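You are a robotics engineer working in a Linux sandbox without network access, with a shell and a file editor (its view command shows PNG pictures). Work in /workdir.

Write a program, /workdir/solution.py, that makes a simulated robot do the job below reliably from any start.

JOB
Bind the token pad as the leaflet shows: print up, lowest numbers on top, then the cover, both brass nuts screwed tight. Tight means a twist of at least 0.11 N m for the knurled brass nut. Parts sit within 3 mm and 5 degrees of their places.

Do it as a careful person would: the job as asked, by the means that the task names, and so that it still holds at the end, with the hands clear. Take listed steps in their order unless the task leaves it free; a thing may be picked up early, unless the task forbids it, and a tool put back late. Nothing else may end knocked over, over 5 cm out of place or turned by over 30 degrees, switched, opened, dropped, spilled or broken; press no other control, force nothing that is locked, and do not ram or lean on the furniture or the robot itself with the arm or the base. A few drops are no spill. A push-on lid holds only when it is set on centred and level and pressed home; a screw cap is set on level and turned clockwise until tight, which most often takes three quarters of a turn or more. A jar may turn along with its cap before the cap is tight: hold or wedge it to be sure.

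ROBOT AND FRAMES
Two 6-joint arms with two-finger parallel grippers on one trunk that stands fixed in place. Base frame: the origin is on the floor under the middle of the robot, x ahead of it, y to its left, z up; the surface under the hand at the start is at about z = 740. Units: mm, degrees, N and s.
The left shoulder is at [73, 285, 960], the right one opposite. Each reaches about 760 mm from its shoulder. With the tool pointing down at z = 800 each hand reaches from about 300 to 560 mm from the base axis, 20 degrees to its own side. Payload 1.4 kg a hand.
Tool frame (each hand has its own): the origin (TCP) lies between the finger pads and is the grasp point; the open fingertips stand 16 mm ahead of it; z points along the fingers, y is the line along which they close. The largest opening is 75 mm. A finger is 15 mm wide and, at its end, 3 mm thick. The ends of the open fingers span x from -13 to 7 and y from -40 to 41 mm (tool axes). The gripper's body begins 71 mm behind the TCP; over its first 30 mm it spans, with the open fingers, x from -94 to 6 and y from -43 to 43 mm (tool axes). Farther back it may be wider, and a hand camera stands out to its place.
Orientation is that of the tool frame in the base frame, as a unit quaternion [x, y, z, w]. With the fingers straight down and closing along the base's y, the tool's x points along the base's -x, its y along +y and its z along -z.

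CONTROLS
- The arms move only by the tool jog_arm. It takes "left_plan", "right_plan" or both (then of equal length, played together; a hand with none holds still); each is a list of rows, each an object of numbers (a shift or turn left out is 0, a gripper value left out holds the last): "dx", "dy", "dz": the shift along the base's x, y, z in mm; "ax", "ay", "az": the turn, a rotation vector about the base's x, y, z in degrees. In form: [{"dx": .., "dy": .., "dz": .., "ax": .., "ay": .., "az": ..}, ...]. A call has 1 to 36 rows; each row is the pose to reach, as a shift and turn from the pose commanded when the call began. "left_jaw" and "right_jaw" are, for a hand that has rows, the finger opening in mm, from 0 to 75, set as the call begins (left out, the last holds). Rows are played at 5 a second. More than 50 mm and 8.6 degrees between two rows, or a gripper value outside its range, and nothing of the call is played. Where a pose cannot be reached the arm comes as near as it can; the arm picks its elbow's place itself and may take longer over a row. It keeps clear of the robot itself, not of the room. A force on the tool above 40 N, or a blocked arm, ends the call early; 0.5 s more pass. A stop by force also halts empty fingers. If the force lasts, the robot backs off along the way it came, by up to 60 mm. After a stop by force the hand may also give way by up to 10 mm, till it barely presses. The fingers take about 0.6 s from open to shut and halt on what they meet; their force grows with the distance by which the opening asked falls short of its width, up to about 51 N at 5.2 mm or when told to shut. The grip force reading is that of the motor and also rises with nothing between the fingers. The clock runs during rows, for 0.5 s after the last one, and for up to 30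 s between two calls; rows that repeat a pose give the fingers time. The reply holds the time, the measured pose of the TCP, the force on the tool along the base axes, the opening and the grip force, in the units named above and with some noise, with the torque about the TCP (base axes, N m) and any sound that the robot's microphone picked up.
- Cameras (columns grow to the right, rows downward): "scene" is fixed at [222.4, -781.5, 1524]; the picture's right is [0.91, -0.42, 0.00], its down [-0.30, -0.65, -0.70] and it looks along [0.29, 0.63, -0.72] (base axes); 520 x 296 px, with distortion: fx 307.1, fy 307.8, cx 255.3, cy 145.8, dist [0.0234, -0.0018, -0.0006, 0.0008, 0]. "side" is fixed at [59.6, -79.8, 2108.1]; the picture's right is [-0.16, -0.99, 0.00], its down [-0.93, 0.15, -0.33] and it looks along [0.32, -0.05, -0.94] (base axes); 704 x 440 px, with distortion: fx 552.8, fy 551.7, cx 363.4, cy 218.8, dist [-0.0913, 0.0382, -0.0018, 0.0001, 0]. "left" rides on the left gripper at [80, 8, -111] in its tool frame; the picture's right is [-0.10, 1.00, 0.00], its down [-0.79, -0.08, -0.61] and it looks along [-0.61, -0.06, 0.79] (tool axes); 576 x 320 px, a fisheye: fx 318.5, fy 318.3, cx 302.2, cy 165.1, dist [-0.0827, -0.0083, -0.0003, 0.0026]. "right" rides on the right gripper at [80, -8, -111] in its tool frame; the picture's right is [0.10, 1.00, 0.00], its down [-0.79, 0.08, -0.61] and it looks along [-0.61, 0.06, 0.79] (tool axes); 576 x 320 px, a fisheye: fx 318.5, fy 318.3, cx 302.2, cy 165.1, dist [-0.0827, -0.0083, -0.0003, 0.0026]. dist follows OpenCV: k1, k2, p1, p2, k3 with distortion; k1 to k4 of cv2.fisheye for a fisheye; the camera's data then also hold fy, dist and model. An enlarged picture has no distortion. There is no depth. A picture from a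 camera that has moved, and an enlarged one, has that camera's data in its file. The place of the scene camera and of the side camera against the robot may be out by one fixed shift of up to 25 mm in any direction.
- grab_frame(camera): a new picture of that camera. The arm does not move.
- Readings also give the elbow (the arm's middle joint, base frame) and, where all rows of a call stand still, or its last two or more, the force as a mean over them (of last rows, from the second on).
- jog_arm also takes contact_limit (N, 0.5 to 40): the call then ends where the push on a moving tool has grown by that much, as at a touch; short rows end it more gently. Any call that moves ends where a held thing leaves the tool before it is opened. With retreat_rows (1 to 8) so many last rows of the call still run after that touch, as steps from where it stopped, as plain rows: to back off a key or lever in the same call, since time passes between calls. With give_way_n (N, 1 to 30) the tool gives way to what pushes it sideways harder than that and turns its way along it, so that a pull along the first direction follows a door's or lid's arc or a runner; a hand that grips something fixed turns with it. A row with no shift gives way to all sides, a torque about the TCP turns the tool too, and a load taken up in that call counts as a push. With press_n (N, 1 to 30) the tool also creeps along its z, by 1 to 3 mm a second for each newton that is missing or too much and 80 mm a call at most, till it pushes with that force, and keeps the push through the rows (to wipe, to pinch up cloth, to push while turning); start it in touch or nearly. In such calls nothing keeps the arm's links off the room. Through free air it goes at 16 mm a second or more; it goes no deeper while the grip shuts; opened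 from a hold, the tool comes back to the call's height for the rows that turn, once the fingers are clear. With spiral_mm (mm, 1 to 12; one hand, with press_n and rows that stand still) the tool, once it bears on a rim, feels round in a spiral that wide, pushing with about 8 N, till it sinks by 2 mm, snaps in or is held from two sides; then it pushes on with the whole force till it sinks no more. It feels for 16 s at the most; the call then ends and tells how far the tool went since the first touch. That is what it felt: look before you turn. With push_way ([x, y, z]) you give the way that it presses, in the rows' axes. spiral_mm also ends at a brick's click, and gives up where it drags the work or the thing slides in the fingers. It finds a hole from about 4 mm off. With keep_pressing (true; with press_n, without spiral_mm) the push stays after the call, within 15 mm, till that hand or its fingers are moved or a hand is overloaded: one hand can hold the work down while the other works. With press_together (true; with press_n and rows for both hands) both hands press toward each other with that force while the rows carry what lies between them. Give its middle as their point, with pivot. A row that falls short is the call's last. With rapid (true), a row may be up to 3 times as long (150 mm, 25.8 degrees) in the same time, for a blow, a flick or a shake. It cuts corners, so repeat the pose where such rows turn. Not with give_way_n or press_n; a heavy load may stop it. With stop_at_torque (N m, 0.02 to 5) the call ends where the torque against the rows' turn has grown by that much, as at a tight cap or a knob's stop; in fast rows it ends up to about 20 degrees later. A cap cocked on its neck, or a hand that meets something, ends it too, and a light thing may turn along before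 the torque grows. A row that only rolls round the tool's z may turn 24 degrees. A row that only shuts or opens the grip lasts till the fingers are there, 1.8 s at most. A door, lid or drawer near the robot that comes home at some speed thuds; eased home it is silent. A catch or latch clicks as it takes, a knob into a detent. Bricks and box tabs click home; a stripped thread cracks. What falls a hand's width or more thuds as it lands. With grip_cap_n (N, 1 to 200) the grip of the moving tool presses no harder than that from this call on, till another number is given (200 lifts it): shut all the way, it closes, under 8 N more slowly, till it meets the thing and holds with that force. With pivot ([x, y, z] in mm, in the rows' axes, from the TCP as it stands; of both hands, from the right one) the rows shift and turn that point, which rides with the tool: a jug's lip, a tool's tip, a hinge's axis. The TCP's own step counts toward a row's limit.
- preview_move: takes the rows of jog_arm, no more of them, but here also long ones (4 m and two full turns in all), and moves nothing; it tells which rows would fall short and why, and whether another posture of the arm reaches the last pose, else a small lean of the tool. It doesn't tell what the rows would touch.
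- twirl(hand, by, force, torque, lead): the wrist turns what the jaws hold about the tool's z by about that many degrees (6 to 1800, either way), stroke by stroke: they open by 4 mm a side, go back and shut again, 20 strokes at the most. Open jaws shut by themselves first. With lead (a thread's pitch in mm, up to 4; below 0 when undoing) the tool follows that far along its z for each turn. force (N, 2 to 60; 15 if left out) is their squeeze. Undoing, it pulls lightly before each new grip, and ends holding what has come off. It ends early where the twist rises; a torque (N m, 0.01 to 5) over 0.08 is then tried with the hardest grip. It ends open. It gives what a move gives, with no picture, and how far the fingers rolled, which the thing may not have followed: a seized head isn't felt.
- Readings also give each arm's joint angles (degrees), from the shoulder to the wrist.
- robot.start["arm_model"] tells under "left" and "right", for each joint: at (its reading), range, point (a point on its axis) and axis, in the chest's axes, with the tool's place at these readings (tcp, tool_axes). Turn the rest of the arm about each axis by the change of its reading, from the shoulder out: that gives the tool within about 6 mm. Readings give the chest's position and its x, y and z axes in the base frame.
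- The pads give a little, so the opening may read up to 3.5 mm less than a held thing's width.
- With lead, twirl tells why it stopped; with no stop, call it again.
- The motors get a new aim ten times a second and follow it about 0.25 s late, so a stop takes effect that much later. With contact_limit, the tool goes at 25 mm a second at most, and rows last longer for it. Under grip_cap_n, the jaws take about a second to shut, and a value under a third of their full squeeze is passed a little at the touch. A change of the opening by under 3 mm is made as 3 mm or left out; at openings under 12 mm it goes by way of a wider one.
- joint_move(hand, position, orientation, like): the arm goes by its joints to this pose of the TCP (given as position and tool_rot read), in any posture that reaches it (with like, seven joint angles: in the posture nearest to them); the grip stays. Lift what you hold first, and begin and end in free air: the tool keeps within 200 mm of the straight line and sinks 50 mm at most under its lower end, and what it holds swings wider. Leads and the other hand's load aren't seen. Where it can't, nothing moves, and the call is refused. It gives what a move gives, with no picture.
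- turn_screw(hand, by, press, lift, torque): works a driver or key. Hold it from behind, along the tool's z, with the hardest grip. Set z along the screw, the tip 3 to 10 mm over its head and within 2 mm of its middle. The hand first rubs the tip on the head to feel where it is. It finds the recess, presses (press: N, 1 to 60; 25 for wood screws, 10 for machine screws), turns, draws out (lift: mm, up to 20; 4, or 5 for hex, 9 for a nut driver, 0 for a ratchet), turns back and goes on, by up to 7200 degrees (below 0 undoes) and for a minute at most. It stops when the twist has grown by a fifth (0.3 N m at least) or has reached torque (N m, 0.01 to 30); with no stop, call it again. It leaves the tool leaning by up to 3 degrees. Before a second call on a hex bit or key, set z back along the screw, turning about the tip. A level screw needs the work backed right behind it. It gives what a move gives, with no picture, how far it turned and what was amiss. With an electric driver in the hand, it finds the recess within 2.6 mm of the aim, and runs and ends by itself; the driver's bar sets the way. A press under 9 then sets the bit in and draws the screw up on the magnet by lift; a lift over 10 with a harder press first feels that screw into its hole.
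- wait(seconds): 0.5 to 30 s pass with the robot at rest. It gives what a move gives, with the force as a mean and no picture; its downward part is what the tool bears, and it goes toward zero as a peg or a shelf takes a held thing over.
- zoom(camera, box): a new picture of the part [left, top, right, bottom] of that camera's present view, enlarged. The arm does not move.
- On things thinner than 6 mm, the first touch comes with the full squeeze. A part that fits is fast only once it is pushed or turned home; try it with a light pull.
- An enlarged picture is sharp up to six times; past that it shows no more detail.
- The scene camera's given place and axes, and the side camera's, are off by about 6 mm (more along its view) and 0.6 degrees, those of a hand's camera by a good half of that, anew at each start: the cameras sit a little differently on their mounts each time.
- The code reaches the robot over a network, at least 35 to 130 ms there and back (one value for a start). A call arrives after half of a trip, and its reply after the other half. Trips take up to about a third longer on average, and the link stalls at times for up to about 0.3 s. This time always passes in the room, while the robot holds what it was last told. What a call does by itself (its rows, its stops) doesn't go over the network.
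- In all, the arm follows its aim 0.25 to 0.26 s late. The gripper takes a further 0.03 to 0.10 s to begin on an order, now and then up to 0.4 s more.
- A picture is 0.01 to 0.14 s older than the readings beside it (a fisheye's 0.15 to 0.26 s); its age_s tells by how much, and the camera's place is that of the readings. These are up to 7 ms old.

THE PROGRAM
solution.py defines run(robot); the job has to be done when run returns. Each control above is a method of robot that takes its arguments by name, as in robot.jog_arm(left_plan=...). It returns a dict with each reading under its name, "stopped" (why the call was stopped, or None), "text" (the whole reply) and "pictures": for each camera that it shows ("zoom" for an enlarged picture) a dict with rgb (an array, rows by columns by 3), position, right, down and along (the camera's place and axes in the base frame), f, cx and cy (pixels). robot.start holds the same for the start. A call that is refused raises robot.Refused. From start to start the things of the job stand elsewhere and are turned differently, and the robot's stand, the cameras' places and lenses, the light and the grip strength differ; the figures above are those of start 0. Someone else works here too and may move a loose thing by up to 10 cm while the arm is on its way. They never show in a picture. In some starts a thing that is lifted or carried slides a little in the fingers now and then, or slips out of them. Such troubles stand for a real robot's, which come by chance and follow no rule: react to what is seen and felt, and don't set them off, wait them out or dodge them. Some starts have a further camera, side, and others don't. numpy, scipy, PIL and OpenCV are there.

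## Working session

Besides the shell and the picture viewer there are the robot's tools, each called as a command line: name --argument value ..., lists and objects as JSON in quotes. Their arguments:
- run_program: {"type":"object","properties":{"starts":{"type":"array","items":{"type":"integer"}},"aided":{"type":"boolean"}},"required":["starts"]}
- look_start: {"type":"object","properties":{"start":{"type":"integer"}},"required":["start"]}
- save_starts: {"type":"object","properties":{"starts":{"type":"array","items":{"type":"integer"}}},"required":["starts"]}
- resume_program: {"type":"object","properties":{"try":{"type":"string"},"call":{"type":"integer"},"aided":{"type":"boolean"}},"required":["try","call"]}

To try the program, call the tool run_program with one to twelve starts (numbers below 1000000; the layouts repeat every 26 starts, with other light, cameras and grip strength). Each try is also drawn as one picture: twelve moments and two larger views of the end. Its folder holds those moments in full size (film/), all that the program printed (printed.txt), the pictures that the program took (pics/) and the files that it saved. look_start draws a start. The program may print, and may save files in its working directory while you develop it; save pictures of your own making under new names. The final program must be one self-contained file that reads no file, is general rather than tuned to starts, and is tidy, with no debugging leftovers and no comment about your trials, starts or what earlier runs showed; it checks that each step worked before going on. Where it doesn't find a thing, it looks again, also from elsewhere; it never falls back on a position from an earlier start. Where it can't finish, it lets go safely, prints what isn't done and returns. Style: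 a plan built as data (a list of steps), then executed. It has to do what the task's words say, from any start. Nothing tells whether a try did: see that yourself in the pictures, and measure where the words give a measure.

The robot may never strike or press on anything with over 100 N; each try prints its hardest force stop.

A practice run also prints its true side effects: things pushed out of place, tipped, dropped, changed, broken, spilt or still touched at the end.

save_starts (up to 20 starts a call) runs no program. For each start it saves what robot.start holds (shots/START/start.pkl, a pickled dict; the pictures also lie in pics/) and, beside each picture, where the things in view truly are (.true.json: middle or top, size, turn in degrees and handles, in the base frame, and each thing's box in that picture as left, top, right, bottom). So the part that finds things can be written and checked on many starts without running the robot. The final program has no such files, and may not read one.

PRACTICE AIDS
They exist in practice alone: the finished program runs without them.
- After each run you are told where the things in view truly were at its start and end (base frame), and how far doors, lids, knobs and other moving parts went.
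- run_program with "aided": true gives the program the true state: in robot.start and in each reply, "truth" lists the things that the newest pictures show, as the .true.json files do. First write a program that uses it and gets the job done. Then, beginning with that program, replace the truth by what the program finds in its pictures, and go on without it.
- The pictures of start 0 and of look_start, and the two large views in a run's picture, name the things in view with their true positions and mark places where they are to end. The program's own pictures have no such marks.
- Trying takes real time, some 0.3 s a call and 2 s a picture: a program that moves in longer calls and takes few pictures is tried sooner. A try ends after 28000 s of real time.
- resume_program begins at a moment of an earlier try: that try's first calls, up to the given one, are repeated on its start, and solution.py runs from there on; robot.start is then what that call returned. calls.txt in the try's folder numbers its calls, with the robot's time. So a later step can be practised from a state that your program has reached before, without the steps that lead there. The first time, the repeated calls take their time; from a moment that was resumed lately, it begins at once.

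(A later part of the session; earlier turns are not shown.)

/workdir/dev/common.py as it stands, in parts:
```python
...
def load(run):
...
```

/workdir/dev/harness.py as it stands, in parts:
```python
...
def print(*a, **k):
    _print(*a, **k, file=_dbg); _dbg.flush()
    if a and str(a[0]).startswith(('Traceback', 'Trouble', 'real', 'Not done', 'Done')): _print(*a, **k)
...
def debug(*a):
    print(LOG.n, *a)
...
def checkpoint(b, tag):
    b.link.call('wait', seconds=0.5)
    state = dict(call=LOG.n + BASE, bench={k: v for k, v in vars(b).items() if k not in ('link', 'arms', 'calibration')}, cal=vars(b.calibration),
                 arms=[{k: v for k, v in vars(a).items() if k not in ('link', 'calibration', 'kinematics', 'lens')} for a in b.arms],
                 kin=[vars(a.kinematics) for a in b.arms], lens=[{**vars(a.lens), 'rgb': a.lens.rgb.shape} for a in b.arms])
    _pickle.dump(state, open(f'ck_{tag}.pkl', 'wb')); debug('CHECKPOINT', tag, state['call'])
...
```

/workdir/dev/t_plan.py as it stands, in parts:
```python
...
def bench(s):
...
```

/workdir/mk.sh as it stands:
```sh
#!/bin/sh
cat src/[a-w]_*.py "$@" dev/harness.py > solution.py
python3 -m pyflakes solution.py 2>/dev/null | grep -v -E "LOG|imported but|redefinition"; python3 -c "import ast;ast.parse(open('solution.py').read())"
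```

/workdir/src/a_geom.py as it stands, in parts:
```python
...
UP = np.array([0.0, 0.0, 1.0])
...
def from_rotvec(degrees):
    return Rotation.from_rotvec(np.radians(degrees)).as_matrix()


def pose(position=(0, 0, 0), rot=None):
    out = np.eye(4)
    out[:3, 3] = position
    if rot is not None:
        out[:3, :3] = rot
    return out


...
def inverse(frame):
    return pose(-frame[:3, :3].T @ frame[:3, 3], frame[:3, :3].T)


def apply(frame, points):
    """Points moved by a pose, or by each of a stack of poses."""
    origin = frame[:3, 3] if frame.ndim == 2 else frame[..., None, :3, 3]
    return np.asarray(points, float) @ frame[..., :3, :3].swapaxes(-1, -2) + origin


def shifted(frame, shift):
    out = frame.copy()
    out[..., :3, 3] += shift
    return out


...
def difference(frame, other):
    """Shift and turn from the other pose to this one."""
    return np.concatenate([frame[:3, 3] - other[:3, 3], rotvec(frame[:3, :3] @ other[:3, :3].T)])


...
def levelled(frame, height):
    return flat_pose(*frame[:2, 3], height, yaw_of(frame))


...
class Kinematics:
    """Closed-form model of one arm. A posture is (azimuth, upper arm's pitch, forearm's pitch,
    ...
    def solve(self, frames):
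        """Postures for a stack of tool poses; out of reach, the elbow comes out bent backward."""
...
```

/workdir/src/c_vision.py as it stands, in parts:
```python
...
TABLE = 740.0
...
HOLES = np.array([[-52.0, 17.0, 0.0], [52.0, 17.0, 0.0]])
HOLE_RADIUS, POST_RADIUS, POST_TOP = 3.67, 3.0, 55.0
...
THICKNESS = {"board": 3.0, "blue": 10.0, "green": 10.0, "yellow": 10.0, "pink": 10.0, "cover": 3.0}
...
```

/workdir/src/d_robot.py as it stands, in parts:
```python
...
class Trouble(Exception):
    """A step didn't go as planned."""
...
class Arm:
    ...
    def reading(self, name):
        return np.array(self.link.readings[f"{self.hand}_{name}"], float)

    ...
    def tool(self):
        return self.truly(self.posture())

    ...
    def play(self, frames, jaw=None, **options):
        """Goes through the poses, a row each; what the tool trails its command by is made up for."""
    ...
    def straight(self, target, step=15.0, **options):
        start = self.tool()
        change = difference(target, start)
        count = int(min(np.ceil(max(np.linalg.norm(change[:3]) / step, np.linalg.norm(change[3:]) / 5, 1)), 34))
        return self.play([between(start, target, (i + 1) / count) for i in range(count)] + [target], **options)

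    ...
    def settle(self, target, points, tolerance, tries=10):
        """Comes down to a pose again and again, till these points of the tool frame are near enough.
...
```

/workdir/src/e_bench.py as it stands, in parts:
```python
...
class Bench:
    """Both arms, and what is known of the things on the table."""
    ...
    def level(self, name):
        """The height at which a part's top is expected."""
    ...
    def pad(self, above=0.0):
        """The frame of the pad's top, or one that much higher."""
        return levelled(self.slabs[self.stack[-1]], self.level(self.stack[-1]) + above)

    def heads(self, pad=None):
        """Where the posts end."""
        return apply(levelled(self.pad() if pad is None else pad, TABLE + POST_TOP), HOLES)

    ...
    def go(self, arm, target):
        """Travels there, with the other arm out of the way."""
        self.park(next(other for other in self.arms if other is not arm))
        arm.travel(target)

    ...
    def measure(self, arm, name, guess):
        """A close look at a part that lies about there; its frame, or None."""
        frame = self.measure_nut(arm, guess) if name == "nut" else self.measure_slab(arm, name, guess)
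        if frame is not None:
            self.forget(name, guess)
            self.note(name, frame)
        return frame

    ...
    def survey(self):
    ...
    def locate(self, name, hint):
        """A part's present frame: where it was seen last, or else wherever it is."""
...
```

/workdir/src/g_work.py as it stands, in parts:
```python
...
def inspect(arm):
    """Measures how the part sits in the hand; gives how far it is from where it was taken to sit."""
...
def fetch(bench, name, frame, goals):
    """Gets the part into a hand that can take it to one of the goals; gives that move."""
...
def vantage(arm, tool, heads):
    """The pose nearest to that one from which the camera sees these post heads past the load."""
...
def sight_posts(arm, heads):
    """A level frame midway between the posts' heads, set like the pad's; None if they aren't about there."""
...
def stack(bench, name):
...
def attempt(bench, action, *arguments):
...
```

```bash
cd /workdir && cat > dev/t_fr.py <<'E'
import sys,pickle; sys.path.insert(0,'dev')
exec(open('src/a_geom.py').read())
np.set_printoptions(suppress=True, precision=2, linewidth=190)
def series(run,hand):
    L=pickle.load(open(f'runs/{run}/log.pkl','rb')); s=L[0][2]
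    K=Kinematics(s['arm_model'][hand],np.array(s['chest position']))
    rp=lambda r: pose(r[hand+'_position'],Rotation.from_quat(r[hand+'_tool_rot']).as_matrix())
    def J(f):
        p=K.solve(f); return np.array([p[0],p[1],p[2]-p[1],p[3]-p[2],p[4],p[5]])
    cmd=rp(s); out=[]
    for i,(n,k,r) in enumerate(L[1:],1):
        if n=='jog_arm' and hand+'_plan' in k and 'refused' not in r:
            rows=[pose(cmd[:3,3]+[w.get(a,0) for a in('dx','dy','dz')],from_rotvec([w.get(a,0) for a in('ax','ay','az')])@cmd[:3,:3]) for w in k[hand+'_plan']]
            cmd=rows[-1]
            if r['stopped']: cmd=rp(r)
            out.append(dict(i=i,rows=J(np.array(rows).transpose(0,1,2)).T if False else np.array([J(f) for f in rows]),read=J(rp(r)),pose=rp(r),cmd=cmd,text=r['text'],force=r[hand+'_wrist_force'],width=r[hand+'_width'],jaw=hand+'_jaw' in k))
    return K,out
if __name__=='__main__':
    K,o=series(sys.argv[1],sys.argv[2])
    a,b=int(sys.argv[3]),int(sys.argv[4])
    for p,q in zip(o,o[1:]):
        if a<=q['i']<=b: print(q['i'],len(q['rows']),'dcmd',q['rows'][-1]-p['rows'][-1],'dread',q['read']-p['read'],'e',q['rows'][-1]-q['read'],'z',round(q['pose'][2,3]),q['force'][2])
E
grep -n "fetch\|move \|CHECK" runs/020_start8/dbg.txt | cut -c1-120 | head; python3 dev/t_fr.py 020_start8 right 110 190 | head -60
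```

```text
64:84 CHECKPOINT survey 84
68:87 move blue True left 23 grip [ 0.99 -0.    8.82] 180 8 to [377.71 -73.4  753.  ] -126
106:134 CHECKPOINT blue 134
109:138 move green False right 1 grip [0. 0. 8.] 360 0 to [ 400. -300.  750.] 100
125:161 move green True right 0 grip [0. 0. 8.] 180 0 to [377.93 -73.65 763.  ] -126
164:210 CHECKPOINT green 210
167:214 move yellow True left 13 grip [-2.02  0.    9.31] 360 16 to [377.5  -74.56 773.  ] -126
199:250 CHECKPOINT yellow 250
202:254 move pink False right 54 grip [46.36 -0.    8.26] 180 45 to [ 400. -360.  750.] -120
217:276 move pink True right 0 grip [0. 0. 8.] 180 0 to [378.92 -73.41 783.  ] -126
136 13 dcmd [21.82  9.55 11.53  0.89 -0.48 -0.8 ] dread [21.43  9.02 11.61  0.82 -0.87 -1.27] e [-0.05  0.44  0.06 -0.14 -0.19 -0.12] z 901 -0.2
139 15 dcmd [  4.53  19.49 -10.07  -8.61   0.06 -33.51] dread [  4.71  19.95 -10.47  -8.3    0.1  -33.16] e [-0.23 -0.03  0.46 -0.45 -0.23 -0.47] z 829 0.0
142 5 dcmd [ -0.17   5.73   4.4  -10.53  -0.01  -0.26] dread [ -0.37   5.53   4.41 -10.47  -0.21  -0.48] e [-0.02  0.18  0.45 -0.52 -0.03 -0.25] z 777 1.1
145 6 dcmd [ 0.18  2.66  0.72 -3.21  0.14  0.21] dread [ 0.05  2.38  1.18 -3.69  0.08  0.05] e [ 0.11  0.45 -0.01 -0.03  0.03 -0.09] z 758 1.4
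146 6 dcmd [0. 0. 0. 0. 0. 0.] dread [ 0.09  0.32  0.02 -0.12  0.05 -0.02] e [ 0.01  0.13 -0.03  0.09 -0.02 -0.08] z 756 0.6
147 5 dcmd [-0.02 -2.76 -0.74  3.51 -0.   -0.02] dread [-0.03 -2.27 -0.33  3.05  0.1  -0.03] e [ 0.03 -0.36 -0.44  0.55 -0.12 -0.06] z 772 -2.5
148 6 dcmd [-0.05 -7.07 -4.45 11.55  0.   -0.05] dread [ 0.05 -7.15 -4.12 11.38  0.03 -0.06] e [-0.07 -0.28 -0.77  0.72 -0.14 -0.05] z 832 -1.9
151 19 dcmd [  0.28  -6.92  11.43  -5.    -0.23 -58.93] dread [  0.29  -7.48  10.72  -4.2   -0.29 -58.96] e [-0.08  0.28 -0.07 -0.08 -0.08 -0.02] z 832 0.3
154 8 dcmd [  0.27   8.73   4.42 -12.63   0.42   0.21] dread [  0.26   9.01   4.34 -12.86   0.12   0.26] e [-0.07  0.01  0.01  0.15  0.22 -0.07] z 766 0.5
155 6 dcmd [ 0.02  1.88  0.66 -2.51  0.29 -0.03] dread [ 0.06  1.63  0.8  -2.35  0.07  0.06] e [-0.1   0.26 -0.13 -0.02  0.44 -0.16] z 755 -1.3
156 3 dcmd [ 0.    0.4   0.07 -0.48  0.    0.  ] dread [-0.08  0.21 -0.06  0.01 -0.01 -0.08] e [-0.02  0.45 -0.   -0.5   0.44 -0.07] z 754 1.2
157 6 dcmd [0. 0. 0. 0. 0. 0.] dread [-0.05 -0.02  0.06 -0.11  0.25 -0.04] e [ 0.03  0.47 -0.07 -0.39  0.19 -0.03] z 754 1.2
158 4 dcmd [-0.02 -3.13 -0.73  3.86  0.   -0.02] dread [-0.08 -2.33 -0.48  3.22  0.06 -0.09] e [ 0.1  -0.33 -0.31  0.25  0.13  0.04] z 769 -0.7
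159 6 dcmd [-0.06 -8.23 -4.52 12.78  0.   -0.06] dread [-0.08 -8.16 -4.46 12.63  0.01 -0.24] e [ 0.12 -0.4  -0.37  0.41  0.12  0.22] z 830 -1.3
162 36 dcmd [-11.89   2.04  -6.69   5.48   1.72 168.3 ] dread [-11.67   1.5   -7.01   6.01   1.88 168.39] e [-0.1   0.14 -0.04 -0.13 -0.04  0.14] z 849 -0.1
163 5 dcmd [-2.16  1.77  2.96 -5.14 -1.78 -1.84] dread [-2.01  1.93  2.28 -4.82 -1.31 -1.48] e [-0.25 -0.02  0.63 -0.45 -0.51 -0.22] z 829 0.7
166 5 dcmd [  0.13   6.37   4.72 -11.36   0.26   0.05] dread [  0.06   6.01   4.85 -10.86   0.    -0.1 ] e [-0.18  0.34  0.5  -0.94 -0.26 -0.07] z 776 2.3
170 7 dcmd [ 0.34  3.1   0.49 -3.74  0.3   0.19] dread [ 0.01  3.41  0.29 -3.8   0.06  0.01] e [ 0.16  0.02  0.71 -0.89 -0.03  0.11] z 755 0.6
171 6 dcmd [ 0.  0. -0.  0. -0.  0.] dread [ 0.03 -0.04  0.32 -0.44 -0.03  0.03] e [ 0.13  0.06  0.39 -0.45  0.01  0.08] z 754 -0.4
172 5 dcmd [-0.   -2.99 -0.74  3.75 -0.   -0.  ] dread [ 0.11 -2.14 -0.52  3.34 -0.05  0.02] e [ 0.01 -0.79  0.17 -0.04  0.05  0.05] z 769 -1.7
173 6 dcmd [-0.02 -7.91 -4.62 12.57  0.   -0.02] dread [-0.2  -8.16 -4.04 12.2   0.01 -0.11] e [ 0.19 -0.54 -0.4   0.32  0.04  0.15] z 832 -0.8
176 32 dcmd [ 53.85  11.91 -23.8   11.2   -1.85 -80.15] dread [ 54.42  11.27 -24.41  11.52  -1.46 -79.65] e [-0.38  0.09  0.21  0.   -0.35 -0.35] z 858 0.6
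181 19 dcmd [-11.08   6.87  -2.19  -4.11   0.26 -11.  ] dread [-11.39   6.9   -2.14  -4.     0.07 -11.14] e [-0.07  0.06  0.17 -0.11 -0.16 -0.21] z 817 0.4
182 19 dcmd [ 0.24 -0.24  0.33 -0.33  0.13  0.07] dread [ 0.2  -0.34  0.5  -0.75 -0.01  0.1 ] e [-0.02  0.16 -0.    0.31 -0.02 -0.24] z 817 -0.2
183 12 dcmd [-0.01 -0.17  0.26 -0.09  0.   -0.01] dread [-0.08 -0.38  0.34  0.05  0.   -0.08] e [ 0.05  0.38 -0.08  0.17 -0.02 -0.17] z 819 0.2
186 6 dcmd [ 0.01  0.54  0.51 -1.05 -0.    0.01] dread [ 0.02  0.41  0.55 -0.96 -0.    0.02] e [ 0.03  0.51 -0.12  0.08 -0.02 -0.18] z 813 0.0
187 6 dcmd [ 0.01  0.56  0.47 -1.03 -0.    0.01] dread [ 0.13  0.39  0.85 -1.24 -0.   -0.02] e [-0.09  0.68 -0.5   0.29 -0.02 -0.15] z 807 -0.7
188 6 dcmd [ 0.01  0.58  0.44 -1.02 -0.    0.01] dread [ 0.    0.44 -0.05 -0.26  0.09  0.  ] e [-0.08  0.81 -0.02 -0.46 -0.11 -0.14] z 804 2.0
189 6 dcmd [ 0.01  0.6   0.4  -1.   -0.    0.01] dread [ 0.    0.06 -0.03 -0.03 -0.    0.  ] e [-0.07  1.36  0.41 -1.44 -0.11 -0.14] z 804 4.4
```

```bash
cd /workdir && cat > dev/e10.py <<'E'
def trial(bench, arm, lean, push):
    name, top = arm.part, bench.stack[-1]
    over = levelled(bench.pad(), TABLE + POST_TOP + THICKNESS[name] + 18)
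    bench.go(arm, vantage(arm, over @ inverse(arm.held), bench.heads()))
    if inspect(arm) is None: raise Trouble('unseen')
    posts = sight_posts(arm, bench.heads())
    if posts is None:
        bench.measure(arm, top, bench.pad()); debug('RESULT', lean, push, 'noposts'); return
    bench.slabs[top] = levelled(posts, bench.level(top))
    def at(depth, leaning, pushed):
        rot = from_rotvec(leaning*np.cross(UP, [*lean, 0]))
        pivot = HOLES.mean(0) - THICKNESS[name]*UP
        return posts @ pose(HOLES.mean(0) + [pushed*push[0], pushed*push[1], -depth], rot) @ pose(-pivot) @ inverse(arm.held)
    arm.settle(at(-4.5 - abs(lean[0])*0.9, 1, 0), apply(arm.held, HOLES), 0.5)
    slid = inspect(arm)
    if slid is None or slid > 1.2:
        debug('RESULT', lean, push, 'slid', slid); return
    rows = [at(d, 1, np.clip((d-4)/8, 0, 1)) for d in np.arange(-4, 13.1, 1.0)] + [at(14, 0.6, 1), at(15, 0.3, 1), at(16, 0, 1), at(16, 0, 1)]
    arm.play(rows)
    force = arm.reading('wrist_force'); miss = difference(arm.tool(), rows[-1])
    slid = inspect(arm)
    d = posts[2,3] - apply(arm.tool() @ arm.held, HOLES - THICKNESS[name]*UP)[:,2]
    debug('RESULT', lean, push, 'PASS' if d.min() > 11.5 else 'FAIL', d, force, miss, slid)
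    arm.straight(shifted(arm.tool(), 25*UP), 3)

def run(robot):
    b=Bench(robot)
    b.survey(); checkpoint(b,'survey')
    def job(bench):
        frame = bench.locate('blue', bench.slabs.get('blue'))
        arm = fetch(bench, 'blue', frame, bench.pad(10)[None]).arm
        while todo:
            trial(bench, arm, *todo.pop(0))
    todo = [((0,0),(0,0)), ((2,-3),(2.5,-2.5)), ((0,-3),(0,-2.5)), ((-2,-3),(-2.5,-2.5)), ((3,-5),(2.5,-2.5)), ((-3,-5),(-2.5,-2.5))]*3
    attempt(b, job)
E
./mk.sh dev/e10.py
```

```text
(no output)
```

run_program --starts '[0,2,5,11,12,14]'

```text
start 0: the program ran to its end; ended at 267 s after 199 calls; force stops 0; side effects: none; picture: runs/032_start0/film.png
truly, at the start (base frame, mm): back board middle [492.0, -178.0, 767.0], turned -77.0 degrees; blue token wad middle [608.0, 23.0, 745.0], turned -124.0 degrees; green token wad middle [321.0, -291.0, 745.0], turned 174.0 degrees; yellow token wad middle [329.0, -61.0, 745.0], turned 60.0 degrees; pink token wad middle [480.0, -463.0, 745.0], turned -11.0 degrees; red pad cover middle [601.0, -179.0, 755.0], turned -84.0 degrees; knurled brass nut middle [648.0, 178.0, 745.0], turned -53.0 degrees; knurled brass nut middle [663.0, -483.0, 745.0], turned 33.0 degrees; cover rest middle [601.0, -179.0, 747.0], turned -84.0 degrees
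truly, at the end (base frame, mm): back board middle [483.0, -180.0, 767.0], turned -77.0 degrees; blue token wad middle [483.0, -180.0, 749.0], turned -78.0 degrees; green token wad middle [321.0, -291.0, 745.0], turned 174.0 degrees; yellow token wad middle [329.0, -61.0, 745.0], turned 60.0 degrees; pink token wad middle [480.0, -463.0, 745.0], turned -11.0 degrees; red pad cover middle [601.0, -179.0, 755.0], turned -84.0 degrees; knurled brass nut middle [648.0, 178.0, 745.0], turned -53.0 degrees; knurled brass nut middle [663.0, -483.0, 745.0], turned 33.0 degrees; cover rest middle [601.0, -179.0, 747.0], turned -84.0 degrees
Trouble: the blue slipped from the right hand
Trouble: the left hand doesn't get to where it should
Trouble: the left hand doesn't get to where it should
Trouble: the left hand doesn't get to where it should
Trouble: the left hand doesn't get to where it should
Trouble: the left hand doesn't get to where it should
Traceback (most recent call last):
  File "solution.py", line 1466, in run
    _run(L)
    ~~~~^^^
  File "solution.py", line 1436, in run
    attempt(b, job)
    ~~~~~~~^^^^^^^^
  File "solution.py", line 1401, in attempt
    raise Trouble("it went wrong again and again")
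<run_path>.Trouble: it went wrong again and again

real 285 calls 199

start 2: the program ran to its end; ended at 624 s after 372 calls; force stops 0; side effects: vr pad blue is still touched; picture: runs/032_start2/film.png
truly, at the start (base frame, mm): back board middle [316.0, -337.0, 767.0], turned 105.0 degrees; blue token wad middle [452.0, -141.0, 745.0], turned 34.0 degrees; green token wad middle [487.0, -300.0, 745.0], turned -138.0 degrees; yellow token wad middle [472.0, 51.0, 745.0], turned -65.0 degrees; pink token wad middle [638.0, -368.0, 745.0], turned -108.0 degrees; red pad cover middle [628.0, -160.0, 755.0], turned -111.0 degrees; knurled brass nut middle [564.0, 122.0, 745.0], turned -25.0 degrees; knurled brass nut middle [567.0, -490.0, 745.0], turned 15.0 degrees
truly, at the end (base frame, mm): back board middle [321.0, -333.0, 767.0], turned 100.0 degrees; blue token wad middle [319.0, -333.0, 804.0], turned 100.0 degrees; green token wad middle [487.0, -300.0, 745.0], turned -138.0 degrees; yellow token wad middle [472.0, 51.0, 745.0], turned -65.0 degrees; pink token wad middle [638.0, -368.0, 745.0], turned -108.0 degrees; red pad cover middle [628.0, -160.0, 755.0], turned -111.0 degrees; knurled brass nut middle [564.0, 122.0, 745.0], turned -25.0 degrees; knurled brass nut middle [567.0, -490.0, 745.0], turned 15.0 degrees; cover rest middle [628.0, -160.0, 747.0], turned -111.0 degrees
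real 693 calls 372

start 5: the program ran to its end; ended at 621 s after 385 calls; force stops 0; side effects: vr pad blue is still touched; picture: runs/032_start5/film.png
truly, at the start (base frame, mm): back board middle [401.0, -98.0, 767.0], turned 176.0 degrees; blue token wad middle [661.0, 211.0, 745.0], turned -8.0 degrees; green token wad middle [552.0, -244.0, 745.0], turned -176.0 degrees; yellow token wad middle [383.0, 189.0, 745.0], turned 125.0 degrees; pink token wad middle [506.0, -500.0, 745.0], turned 9.0 degrees; red pad cover middle [573.0, 6.0, 755.0], turned -59.0 degrees; knurled brass nut middle [675.0, 294.0, 745.0], turned -161.0 degrees; knurled brass nut middle [520.0, -178.0, 745.0], turned -29.0 degrees; cover rest middle [573.0, 6.0, 747.0], turned -59.0 degrees
truly, at the end (base frame, mm): back board middle [368.0, -71.0, 767.0], turned 178.0 degrees; blue token wad middle [368.0, -72.0, 801.0], turned 178.0 degrees; green token wad middle [552.0, -244.0, 745.0], turned -176.0 degrees; yellow token wad middle [383.0, 189.0, 745.0], turned 125.0 degrees; pink token wad middle [506.0, -500.0, 745.0], turned 9.0 degrees; red pad cover middle [573.0, 6.0, 755.0], turned -59.0 degrees; knurled brass nut middle [675.0, 294.0, 745.0], turned -161.0 degrees; knurled brass nut middle [520.0, -178.0, 745.0], turned -29.0 degrees; cover rest middle [573.0, 6.0, 747.0], turned -59.0 degrees; leaflet middle [778.0, -89.0, 873.0], turned -83.0 degrees
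real 694 calls 385

start 11: the program ran to its end; ended at 675 s after 412 calls; force stops 0; side effects: none; picture: runs/032_start11/film.png
truly, at the start (base frame, mm): back board middle [426.0, -150.0, 767.0], turned -3.0 degrees; blue token wad middle [647.0, 250.0, 745.0], turned -86.0 degrees; green token wad middle [433.0, -289.0, 745.0], turned -25.0 degrees; yellow token wad middle [436.0, 142.0, 745.0], turned -37.0 degrees; pink token wad middle [449.0, -25.0, 745.0], turned 100.0 degrees; red pad cover middle [642.0, 16.0, 755.0], turned -124.0 degrees; knurled brass nut middle [502.0, 298.0, 745.0], turned 61.0 degrees; knurled brass nut middle [637.0, -139.0, 745.0], turned 114.0 degrees; cover rest middle [642.0, 16.0, 747.0], turned -124.0 degrees
truly, at the end (base frame, mm): back board middle [424.0, -176.0, 767.0], turned -5.0 degrees; blue token wad middle [423.0, -204.0, 749.0], turned 2.0 degrees; green token wad middle [433.0, -289.0, 745.0], turned -24.0 degrees; yellow token wad middle [436.0, 142.0, 745.0], turned -37.0 degrees; pink token wad middle [449.0, -25.0, 745.0], turned 100.0 degrees; red pad cover middle [642.0, 16.0, 755.0], turned -124.0 degrees; knurled brass nut middle [502.0, 298.0, 745.0], turned 61.0 degrees; knurled brass nut middle [637.0, -139.0, 745.0], turned 114.0 degrees
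Trouble: the blue slipped from the left hand
Trouble: the blue slipped from the right hand
Trouble: the board is nowhere to be seen
Trouble: the board is nowhere to be seen
Trouble: the board is nowhere to be seen
Trouble: the board is nowhere to be seen
Traceback (most recent call last):
  File "solution.py", line 1466, in run
    _run(L)
    ~~~~^^^
  File "solution.py", line 1436, in run
    attempt(b, job)
    ~~~~~~~^^^^^^^^
  File "solution.py", line 1401, in attempt
    raise Trouble("it went wrong again and again")
<run_path>.Trouble: it went wrong again and again

real 658 calls 412

start 12: the program ran to its end; ended at 661 s after 392 calls; force stops 0; side effects: vr pad blue is still touched; picture: runs/032_start12/film.png
truly, at the start (base frame, mm): back board middle [336.0, 1.0, 767.0], turned 27.0 degrees; blue token wad middle [597.0, 194.0, 745.0], turned -41.0 degrees; green token wad middle [425.0, -122.0, 745.0], turned -169.0 degrees; yellow token wad middle [402.0, 300.0, 745.0], turned 76.0 degrees; pink token wad middle [609.0, -202.0, 745.0], turned 81.0 degrees; red pad cover middle [602.0, 26.0, 755.0], turned -79.0 degrees; knurled brass nut middle [516.0, 16.0, 745.0], turned -52.0 degrees; knurled brass nut middle [543.0, -395.0, 745.0], turned -86.0 degrees; cover rest middle [602.0, 26.0, 747.0], turned -79.0 degrees
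truly, at the end (base frame, mm): back board middle [315.0, 1.0, 767.0], turned 21.0 degrees; blue token wad middle [314.0, 1.0, 801.0], turned 21.0 degrees; green token wad middle [425.0, -122.0, 745.0], turned -169.0 degrees; yellow token wad middle [402.0, 300.0, 745.0], turned 76.0 degrees; pink token wad middle [609.0, -202.0, 745.0], turned 81.0 degrees; red pad cover middle [602.0, 26.0, 755.0], turned -79.0 degrees; knurled brass nut middle [516.0, 16.0, 745.0], turned -52.0 degrees; knurled brass nut middle [543.0, -395.0, 745.0], turned -86.0 degrees; cover rest middle [602.0, 26.0, 747.0], turned -79.0 degrees
real 731 calls 392

start 14: the program ran to its end; ended at 691 s after 428 calls; force stops 0; side effects: none; picture: runs/032_start14/film.png
truly, at the start (base frame, mm): back board middle [482.0, -190.0, 767.0], turned -93.0 degrees; blue token wad middle [665.0, 80.0, 745.0], turned 161.0 degrees; green token wad middle [489.0, -477.0, 745.0], turned -71.0 degrees; yellow token wad middle [337.0, -20.0, 745.0], turned 11.0 degrees; pink token wad middle [628.0, -401.0, 745.0], turned 72.0 degrees; red pad cover middle [607.0, -90.0, 755.0], turned -80.0 degrees; knurled brass nut middle [485.0, -43.0, 745.0], turned -89.0 degrees; knurled brass nut middle [465.0, -328.0, 745.0], turned 79.0 degrees
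truly, at the end (base frame, mm): back board middle [450.0, -207.0, 767.0], turned -90.0 degrees; blue token wad middle [450.0, -206.0, 749.0], turned -90.0 degrees; green token wad middle [489.0, -477.0, 745.0], turned -71.0 degrees; yellow token wad middle [337.0, -20.0, 745.0], turned 11.0 degrees; pink token wad middle [628.0, -401.0, 745.0], turned 72.0 degrees; red pad cover middle [607.0, -90.0, 755.0], turned -80.0 degrees; knurled brass nut middle [485.0, -43.0, 745.0], turned -89.0 degrees; knurled brass nut middle [465.0, -328.0, 745.0], turned 79.0 degrees
Trouble: the blue slipped from the right hand
Trouble: the blue slipped from the right hand
Trouble: the right hand can't reach that far
Trouble: the right hand can't reach that far
Trouble: the right hand can't reach that far
Trouble: the right hand can't reach that far
Traceback (most recent call last):
  File "solution.py", line 1466, in run
    _run(L)
    ~~~~^^^
  File "solution.py", line 1436, in run
    attempt(b, job)
    ~~~~~~~^^^^^^^^
  File "solution.py", line 1401, in attempt
    raise Trouble("it went wrong again and again")
<run_path>.Trouble: it went wrong again and again

real 707 calls 428
```

```bash
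cd /workdir && cat > dev/res.py <<'E'
import sys,glob,re,collections
T=collections.defaultdict(dict)
for d in sorted(glob.glob(f'runs/{sys.argv[1]}_*')):
    for l in open(d+'/dbg.txt'):
        m=re.match(r'\d+ RESULT (.*?) (PASS|FAIL|slid|noposts)',l)
        if m: T[m[1]][d[9:]]=T[m[1]].get(d[9:],'')+m[2][0]
for k,v in T.items(): print(k.ljust(30),' '.join(f'{a[5:]}:{b}' for a,b in v.items()), ' ', ''.join(v.values()).count('P'),'/',len(''.join(v.values())))
E
python3 dev/res.py 032
```

```text
(0, 0) (0, 0)                  0:P 11:PF 12:FPP 14:FPP 2:PPF 5:PPF   10 / 15
(2, -3) (2.5, -2.5)            0:s 11:PP 12:PPP 14:PP 2:PPP 5:PPP   13 / 14
(0, -3) (0, -2.5)              11:Ps 12:PPP 14:FF 2:PFP 5:PPP   9 / 13
(-2, -3) (-2.5, -2.5)          11:P 12:PFP 14:sP 2:PPP 5:PPP   10 / 12
(3, -5) (2.5, -2.5)            11:P 12:PPP 14:PP 2:PPP 5:PPP   12 / 12
(-3, -5) (-2.5, -2.5)          11:P 12:PPP 14:s 2:PPP 5:PPP   10 / 11
```

```bash
cd /workdir && grep -h -E "RESULT.*(FAIL|slid)" runs/032_*/dbg.txt | cut -c1-170; echo; grep -h RESULT runs/032_start{2,5,12}/dbg.txt | grep -E "\(-?3, -5" | cut -c1-150 | head -12; echo; grep -E "RESULT|Trouble|STOP|miss|move " runs/032_start0/dbg.txt | cut -c1-150 | head -24
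```

```text
154 RESULT (2, -3) (2.5, -2.5) slid 5.2765679746633625
250 RESULT (0, 0) (0, 0) FAIL [8.8 8.9] [-0.4  0.1  3. ] [0.91 0.95 7.01 0.2  0.22 0.08] 0.46985452015933415
274 RESULT (0, -3) (0, -2.5) slid 3.89043687053838
122 RESULT (0, 0) (0, 0) FAIL [13.54  8.37] [-0.6  0.3  1.2] [-0.08 -0.    4.74  0.2  -0.11 -0.12] 3.8999888667649887
262 RESULT (-2, -3) (-2.5, -2.5) FAIL [ 8.15 14.36] [ 0.6 -0.6  2.7] [ 1.25  3.21  5.56  1.27 -0.99 -0.17] 8.136108722402962
137 RESULT (0, 0) (0, 0) FAIL [7.46 7.5 ] [2.4 1.1 5.1] [-0.24 -0.41  8.68  0.18 -0.14 -0.22] 0.6103730006201629
165 RESULT (0, -3) (0, -2.5) FAIL [7.82 7.98] [-2.5 -0.9  3.1] [ 1.95 -0.57  8.08 -0.3  -0.59 -0.02] 0.7615559440683096
176 RESULT (-2, -3) (-2.5, -2.5) slid 5.43283576274452
289 RESULT (0, -3) (0, -2.5) FAIL [8.09 8.11] [-2.6 -1.1  3.6] [ 1.37 -0.43  7.59 -0.28 -0.88 -0.13] 0.5029873493765342
330 RESULT (-3, -5) (-2.5, -2.5) slid 4.003262213529044
233 RESULT (0, -3) (0, -2.5) FAIL [8.58 8.64] [-0.7  1.8  9.9] [-1.08 -1.14  6.96 -0.56  0.43 -0.04] 0.8734063767637973
294 RESULT (0, 0) (0, 0) FAIL [8.31 8.58] [-1.7  0.7  8.1] [ 1.2  -0.33  7.46 -0.02 -0.02  0.2 ] 0.359715652940751
313 RESULT (0, 0) (0, 0) FAIL [7.91 8.13] [0.2 0.1 4.1] [0.13 0.   8.15 0.06 0.15 0.06] 0.6222857740037838

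171 RESULT (3, -5) (2.5, -2.5) PASS [18.73 18.77] [ 2.   0.2 -1.2] [-2.36  0.63 -2.89 -0.18  0.51 -0.22] 0.2791573482380858
185 RESULT (-3, -5) (-2.5, -2.5) PASS [18.71 17.74] [ 0.7 -0.8 -0.8] [-1.36  0.21 -2.15  0.31  0.57  0.09] 0.4378359057720797
262 RESULT (3, -5) (2.5, -2.5) PASS [16.92 17.  ] [ 1.1  0.3 -1.4] [-1.99  0.14 -1.2  -0.14  0.31 -0.  ] 0.2567892836969532
277 RESULT (-3, -5) (-2.5, -2.5) PASS [18.71 17.76] [ 0.7 -0.4 -0.2] [-1.6   0.98 -2.32  0.38  0.38  0.17] 0.7136021796765274
356 RESULT (3, -5) (2.5, -2.5) PASS [17.46 17.84] [ 0.7  1.8 -1.6] [-1.62  0.43 -1.82 -0.24  0.65 -0.06] 0.27041206365927073
371 RESULT (-3, -5) (-2.5, -2.5) PASS [18.66 18.02] [ 1.4 -0.7 -1. ] [-1.58  0.7  -2.47  0.34  0.48 -0.04] 0.4494694476982521
191 RESULT (3, -5) (2.5, -2.5) PASS [16.23 16.11] [-0.4 -0.1 -0.2] [ 0.85  0.04 -0.36 -0.29 -0.03  0.02] 0.5703726396815919
204 RESULT (-3, -5) (-2.5, -2.5) PASS [21.01 19.98] [ 5.8  3.4 -2.8] [-1.38 -0.52 -4.36 -0.55  0.61  0.04] 0.31331452567313034
283 RESULT (3, -5) (2.5, -2.5) PASS [17.18 15.05] [-0.1  0.6 -0.2] [ 0.39 -0.02 -0.69 -0.2  -0.01 -0.21] 2.2588122445668537
299 RESULT (-3, -5) (-2.5, -2.5) PASS [22.28 20.86] [ 2.   2.5 -0.6] [-2.75 -0.69 -5.63 -0.35  0.86 -0.31] 0.3486182556945693
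369 RESULT (3, -5) (2.5, -2.5) PASS [17.38 16.98] [-0.8  0.  -0.8] [-0.14  0.31 -1.61 -0.26  0.2  -0.27] 0.5593133228800894
384 RESULT (-3, -5) (-2.5, -2.5) PASS [21.55 20.02] [ 1.5  1.6 -1.2] [-2.09 -1.25 -5.09 -0.41  1.09  0.26] 0.47541143039716915

92 move blue False right 64 grip [ 6.36 -0.    8.26] 180 45 to [280. 120. 750.] -40
117 move blue True right 0 grip [0. 0. 8.] 180 0 to [ 498.18 -179.24  753.  ] -77
143 RESULT (0, 0) (0, 0) PASS [17.21 17.5 ] [0.3 0.4 0.2] [-0.91 -0.51 -1.08  0.07  0.18 -0.02] 0.515571354666989
154 RESULT (2, -3) (2.5, -2.5) slid 5.2765679746633625
Trouble: the blue slipped from the right hand
180 travel miss [ 1.8  11.02 15.81 -1.62 -1.44  1.41]
181 travel miss [ 2.    8.32 15.87 -1.66 -1.33  0.84]
182 travel miss [ 0.13  5.77 14.09 -1.91 -0.98  0.39]
183 travel miss [-0.77  5.77 13.45 -1.91 -0.76  0.39]
Trouble: the left hand doesn't get to where it should
184 travel miss [-0.87  6.1  13.45 -2.02 -0.76  0.5 ]
185 travel miss [-0.87  6.1  13.45 -2.02 -0.76  0.5 ]
186 travel miss [-0.87  6.1  13.45 -2.02 -0.76  0.5 ]
187 travel miss [-1.07  5.88 13.45 -1.91 -0.76  0.39]
Trouble: the left hand doesn't get to where it should
188 travel miss [-1.07  5.88 13.45 -1.91 -0.76  0.39]
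189 travel miss [-1.17  5.67 13.45 -1.91 -0.76  0.39]
190 travel miss [-1.17  5.67 13.45 -1.91 -0.76  0.39]
191 travel miss [-1.17  5.67 13.45 -1.91 -0.76  0.39]
Trouble: the left hand doesn't get to where it should
192 travel miss [-1.17  4.95 13.55 -1.92 -0.76  0.27]
193 travel miss [-1.17  5.15 13.52 -1.92 -0.64  0.27]
194 travel miss [-1.17  5.15 13.52 -1.92 -0.64  0.27]
195 travel miss [-1.17  5.15 13.52 -1.92 -0.64  0.27]
```

```bash
cd /workdir && grep -E "RESULT|Trouble|STOP|miss|move " runs/032_start11/dbg.txt | cut -c1-150 | head -24; echo;  grep -E "RESULT|Trouble|STOP|miss|move " runs/032_start14/dbg.txt | cut -c1-150 | head -30
```

```text
89 move blue False left 159 grip [54.33 -2.89  8.26] 27 45 to [310. -30. 750.] -20
Trouble: the blue slipped from the left hand
110 move blue False left 106 grip [33.83 -1.54  8.26] 14 45 to [310.  60. 750.] 20
132 move blue True right 0 grip [0. 0. 8.] 360 0 to [ 417.02 -150.33  753.  ] -3
159 RESULT (0, 0) (0, 0) PASS [15.55 15.89] [-0.1  0.7  0.5] [-0.62 -0.89  0.19 -0.13  0.22 -0.04] 0.2658591455297334
173 RESULT (2, -3) (2.5, -2.5) PASS [18.89 20.34] [ 1.5  0.4 -0.4] [-1.79 -0.54 -3.34  0.35  0.87 -0.12] 0.650001679637804
189 RESULT (0, -3) (0, -2.5) PASS [17.18 17.25] [-0.8  0.   0. ] [-0.17  0.43 -1.55  0.47  0.13 -0.12] 0.4052608557943769
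203 RESULT (-2, -3) (-2.5, -2.5) PASS [18.14 17.75] [-2.9 -1.2  0.8] [-0.84 -0.39 -2.29  0.28 -0.06 -0.22] 0.6969284240717611
218 RESULT (3, -5) (2.5, -2.5) PASS [20.12 22.02] [ 2.1  0.6 -0.5] [-1.95 -1.77 -5.    0.42  1.11 -0.25] 0.5569200997404755
233 RESULT (-3, -5) (-2.5, -2.5) PASS [16.36 16.3 ] [-1.9  0.  -1.2] [-0.37 -0.08 -0.56  0.54 -0.15  0.12] 0.381738319047602
250 RESULT (0, 0) (0, 0) FAIL [8.8 8.9] [-0.4  0.1  3. ] [0.91 0.95 7.01 0.2  0.22 0.08] 0.46985452015933415
263 RESULT (2, -3) (2.5, -2.5) PASS [19.47 21.22] [ 1.4  0.  -1. ] [-1.24 -1.29 -4.16  0.26  1.03 -0.38] 0.3904366741687473
274 RESULT (0, -3) (0, -2.5) slid 3.89043687053838
Trouble: the blue slipped from the right hand
Trouble: the board is nowhere to be seen
Trouble: the board is nowhere to be seen
Trouble: the board is nowhere to be seen
Trouble: the board is nowhere to be seen
    raise Trouble("it went wrong again and again")
<run_path>.Trouble: it went wrong again and again

83 move blue False left 54 grip [26.36 -0.    8.26] 180 45 to [ 370. -210.  750.] 100
96 travel miss [ 5.29  1.37 12.06 -0.96 -0.03 -0.11]
108 move blue True right 0 grip [0. 0. 8.] 180 0 to [ 492.47 -188.22  753.  ] -92
137 RESULT (0, 0) (0, 0) FAIL [7.46 7.5 ] [2.4 1.1 5.1] [-0.24 -0.41  8.68  0.18 -0.14 -0.22] 0.6103730006201629
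150 RESULT (2, -3) (2.5, -2.5) PASS [17.28 18.03] [-2.2 -1.2 -0.9] [-1.08 -0.09 -1.73  0.45 -0.12 -0.13] 0.36607265325369465
165 RESULT (0, -3) (0, -2.5) FAIL [7.82 7.98] [-2.5 -0.9  3.1] [ 1.95 -0.57  8.08 -0.3  -0.59 -0.02] 0.7615559440683096
176 RESULT (-2, -3) (-2.5, -2.5) slid 5.43283576274452
192 RESULT (3, -5) (2.5, -2.5) PASS [17.15 18.14] [-7.9 -2.3  0.4] [-0.49 -0.6  -1.37  0.49  0.37  0.1 ] 0.28508197066898633
Trouble: the blue slipped from the right hand
202 move blue False right 69 grip [-57.53   0.62   9.43] 194 20 to [ 340. -180.  750.] -100
225 move blue True right 0 grip [0. 0. 8.] 180 0 to [ 477.12 -196.07  753.  ] -92
254 RESULT (0, 0) (0, 0) PASS [16.47 16.73] [-0.3  0.7 -0.8] [-0.5  -0.42 -0.43  0.18  0.11 -0.06] 0.398591352131014
271 RESULT (2, -3) (2.5, -2.5) PASS [17.42 18.44] [-1.9 -0.8 -0.4] [-0.36  0.08 -1.72  0.62  0.11 -0.06] 0.5333275179078824
289 RESULT (0, -3) (0, -2.5) FAIL [8.09 8.11] [-2.6 -1.1  3.6] [ 1.37 -0.43  7.59 -0.28 -0.88 -0.13] 0.5029873493765342
303 RESULT (-2, -3) (-2.5, -2.5) PASS [18.46 18.46] [-2.1 -1.2 -1.1] [-0.54 -0.39 -2.39 -0.02  0.02  0.07] 0.46879341096273924
317 RESULT (3, -5) (2.5, -2.5) PASS [17.94 18.59] [-1.7 -0.7 -1.1] [-0.72 -0.83 -2.21  0.44  0.17  0.36] 0.5160880764982386
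330 RESULT (-3, -5) (-2.5, -2.5) slid 4.003262213529044
344 RESULT (0, 0) (0, 0) PASS [15.95 16.53] [ 0.8 -0.4 -0.1] [-0.28 -0.15 -0.23  0.18  0.12  0.1 ] 0.4833449205525921
Trouble: the blue slipped from the right hand
Trouble: the right hand can't reach that far
Trouble: the right hand can't reach that far
Trouble: the right hand can't reach that far
Trouble: the right hand can't reach that far
    raise Trouble("it went wrong again and again")
<run_path>.Trouble: it went wrong again and again
```

```bash
cd /workdir && cat > dev/rd.py <<'E'
import sys,pickle,numpy as np
L=pickle.load(open(f'runs/{sys.argv[1]}/log.pkl','rb')); h=sys.argv[2]
D={}
for l in open(f'runs/{sys.argv[1]}/dbg.txt'):
    w=l.split()
    if w and w[0].isdigit() and w[1] in ('inhand','RESULT','STOPPED'): D.setdefault(int(w[0]),[]).append(' '.join(w[1:])[:70])
for i in range(int(sys.argv[3]),int(sys.argv[4])):
    n,k,r=L[i]
    if n=='jog_arm': print(i,r['time'],len(k.get(h+'_plan',[])),r[h+'_position'],r[h+'_width'],r[h+'_grip_force'],[l for l in r['text'].splitlines() if not l.startswith(('left','right','chest','time'))] or '',D.get(i,''))
    elif i in D: print(i,'     ',D[i])
E
python3 dev/rd.py 032_start0 right 122 158 | cut -c1-220; echo; python3 dev/rd.py 032_start14 right 163 197| cut -c1-220;  echo; python3 dev/rd.py 032_start11 right 262 278| cut -c1-220; python3 dev/rd.py 032_start11 left 94 104| cut -c1-220
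```

```text
124 158.8 7 [277.2, 113.2, 759.5] 75.0 0.1  
125 161.8 6 [276.2, 111.6, 759.2] 53.5 19.2  
126 163.3 5 [275.0, 109.1, 767.9] 53.5 19.5  
127 165.1 6 [277.0, 109.5, 835.9] 53.5 19.7  
129       ['inhand [-0.46 -2.16 0.1 0.19 0.01 -0.19]']
130 170.5 18 [401.0, -193.2, 838.9] 53.5 19.3  
132       ['inhand [ 0.39 -0.11 -3.7 0.43 0.14 0.04]']
135 176.2 19 [491.8, -183.8, 819.9] 53.5 19.2  
136 179.2 12 [490.7, -183.9, 816.9] 53.5 18.9  
137 182.1 12 [492.2, -184.3, 818.2] 53.5 19.2  
138 185.1 12 [491.8, -184.8, 819.8] 53.5 19.4  
140       ['inhand [ 0.1 0.31 0.16 -0.24 0.04 -0.03]']
141 191.2 22 [490.1, -184.7, 796.9] 53.5 19.2  
143       ['inhand [ 0.11 -0.35 -0.2 -0.11 0.05 -0.01]', 'RESULT (0, 0) (0, 0) PASS [17.21 17.5 ] [0.3 0.4 0.2] [-0.91 -0.51 -1.']
144 194.9 10 [488.8, -185.3, 812.9] 53.5 19.0  
145 196.1 3 [489.2, -185.8, 837.4] 53.5 19.4  
146 198.9 11 [412.5, -202.9, 881.1] 53.5 19.4  
148       ['inhand [-0.29 0.09 0.16 0.04 -0.09 0.08]']
151 204.6 19 [488.2, -186.1, 819.1] 53.2 17.6  
152 207.6 12 [488.0, -186.6, 820.2] 53.2 18.1  
154       ['inhand [ 0.28 0.05 -4.91 0.03 -0.27 -0.03]', 'RESULT (2, -3) (2.5, -2.5) slid 5.2765679746633625']
155 210.0 3 [485.9, -188.3, 833.7] 53.2 17.5  
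156 212.8 11 [400.5, -204.1, 846.5] 53.2 18.3  

163 237.5 22 [472.9, -200.3, 802.6] 53.6 16.2  
165       ['inhand [ 0.1 -0.29 -0.16 0.03 0.36 -0.07]', 'RESULT (0, -3) (0, -2.5) FAIL [7.82 7.98] [-2.5 -0.9 3.1] [ 1.95 -0.57']
166 241.3 10 [470.2, -200.5, 813.2] 53.6 15.8  
167 242.6 3 [469.4, -201.0, 831.7] 53.6 16.2  
168 245.4 11 [395.9, -199.3, 875.6] 53.6 16.3  
170       ['inhand [-0.21 0.12 0.1 -0.03 -0.04 -0.02]']
173 251.2 19 [471.3, -200.6, 817.5] 53.6 16.4  
174 254.2 12 [469.9, -200.8, 817.3] 53.6 16.0  
176       ['inhand [-0.06 -0.03 -3.88 -0.08 1.16 -0.02]', 'RESULT (-2, -3) (-2.5, -2.5) slid 5.43283576274452']
177 256.7 3 [467.3, -201.6, 828.7] 53.6 16.5  
178 259.5 11 [383.3, -190.6, 840.0] 53.6 16.8  
180       ['inhand [-0.28 -0.11 0.11 0.18 -0.04 0.01]']
183 265.4 19 [469.7, -202.1, 819.1] 53.6 16.0  
184 269.8 19 [468.6, -201.0, 819.0] 53.6 15.6  
185 272.8 12 [469.1, -202.2, 818.7] 53.6 16.4  
186 277.2 19 [469.0, -201.1, 818.1] 53.6 16.4  
188       ['inhand [ 0.25 0.17 0.37 -0.07 0.04 -0. ]']
189 283.4 22 [467.3, -203.3, 796.8] 53.6 16.3  
192       ['inhand [-0.06 0.09 -0.18 -0.11 -0.01 -0.03]', 'RESULT (3, -5) (2.5, -2.5) PASS [17.15 18.14] [-7.9 -2.3 0.4] [-0.49 -']
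193 288.2 10 [465.7, -203.3, 815.6] 53.6 16.4  
194 289.5 3 [466.6, -203.2, 836.5] 53.6 16.0  
195 291.2 11 [381.4, -185.6, 857.0] 41.8 0.0 ['heard: thud', 'stopped in row 6 (right hand): the held thing left the tool; the commanded pose is now the measured one'] 
196 293.2 6 [381.2, -185.4, 857.0] 74.8 0.1  

263       ['inhand [ 0.09 -0.04 -0.25 0.05 -0.08 -0.04]', 'RESULT (2, -3) (2.5, -2.5) PASS [19.47 21.22] [ 1.4 0. -1. ] [-1.24 -1']
264 430.1 10 [423.2, -169.2, 816.8] 53.6 16.0  
265 431.4 3 [424.2, -169.9, 838.8] 53.6 16.1  
266 434.1 10 [444.0, -247.1, 841.3] 53.6 16.1  
268       ['inhand [-0.15 0.03 0.13 0.06 0.03 0.05]']
271 440.4 19 [425.1, -173.4, 818.9] 53.6 16.7  
272 444.9 19 [425.5, -171.8, 818.1] 53.4 16.3  
274       ['inhand [ 0.08 0.19 -3.24 -0.11 -0.45 -0.07]', 'RESULT (0, -3) (0, -2.5) slid 3.89043687053838']
275 448.6 3 [424.3, -170.7, 839.3] 32.5 0.0 ['stopped in row 3 (right hand): the held thing left the tool; the commanded pose is now the measured one'] 
276 450.9 6 [424.5, -170.9, 839.3] 75.0 0.0  
277 453.9 12 [358.3, -192.8, 902.6] 75.0 0.0  
96 114.8 6 [649.0, 194.9, 761.4] 75.0 0.0  
97 115.9 2 [649.3, 194.7, 760.7] 75.0 0.0  
98 119.2 6 [652.1, 192.6, 761.4] 56.4 16.4  
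99 120.8 5 [643.9, 194.0, 767.4] 56.4 16.9  
100 122.3 6 [648.4, 192.4, 811.4] 40.3 0.0 ['stopped in row 4 (left hand): the held thing left the tool; the commanded pose is now the measured one'] 
101 124.3 6 [646.9, 193.1, 807.7] 75.0 0.1  
102 125.6 3 [644.6, 194.7, 827.6] 75.0 0.0  
103 130.9 23 [381.2, 410.2, 1005.3] 75.0 0.1  
```

```bash
cd /workdir && cat > dev/slips.py <<'E'
import sys,pickle,glob,numpy as np
for d in sorted(sum([glob.glob(f'runs/{a}*') for a in sys.argv[1:]],[])):
    try: L=pickle.load(open(d+'/log.pkl','rb'))
    except Exception: continue
    D={}
    for l in open(d+'/dbg.txt'):
        w=l.replace('[',' ').replace(']',' ').split()
        if len(w)>4 and w[0].isdigit() and w[1]=='inhand': D[int(w[0])]=np.array(w[2:8],float)
    out=[]; t=0; total=0
    for h in ('left','right'):
        t0=None
        for i,(n,k,r) in enumerate(L):
            t=r.get('time',t)
            if h+'_width' in r:
                held=r[h+'_grip_force']>6 and r[h+'_width']>15
                if held and t0 is None: t0=t; ev=''; w0=r[h+'_width']
                if t0 is not None and not held:
                    lost=k.get(h+'_jaw') is None
                    total+=t-t0
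                    if ev or lost: out.append(f"{h[0]}{i}:w{w0:.0f} {t-t0:.0f}s{ev}{' LOST' if lost else ''}")
                    t0=None
            if t0 is not None and i in D and abs(D[i][2])>2: ev+=f' {D[i][2]:.1f}@{t-t0:.0f}'
        if t0 is not None: total+=t-t0
    print(d[5:],round(total),' | '.join(out))
E
python3 dev/slips.py 010 011 012 013 014 015 020 032 | cut -c1-400
```

```text
010_start0 37 
010_start3 10 
010_start6 15 l88:w53 7s LOST | l112:w54 8s 2.6@5 LOST
011_start6 0 
012_start3 0 
012_start6 0 
013_start0 11 
013_start4 0 
014_start0 0 
015_start0 164 r122:w54 4s LOST | r195:w54 38s -6.4@17
015_start4 275 
020_start0 1703 r198:w54 70s -3.2@29 | r716:w54 9s LOST | r1307:w54 514s -3.4@223 -3.0@494 | r1408:w53 4s LOST
020_start4 287 
020_start8 252 
032_start0 81 r113:w53 19s -3.4@11 | r164:w54 62s -3.7@10 -4.9@47 LOST
032_start11 265 l100:w56 3s LOST | r275:w54 244s -3.8@10 -3.2@241 LOST
032_start12 543 
032_start14 400 r195:w54 139s -3.9@103 LOST | r221:w58 16s -9.5@10 | r353:w54 226s -5.2@144 -3.8@182 LOST
032_start2 510 
032_start5 485 
```

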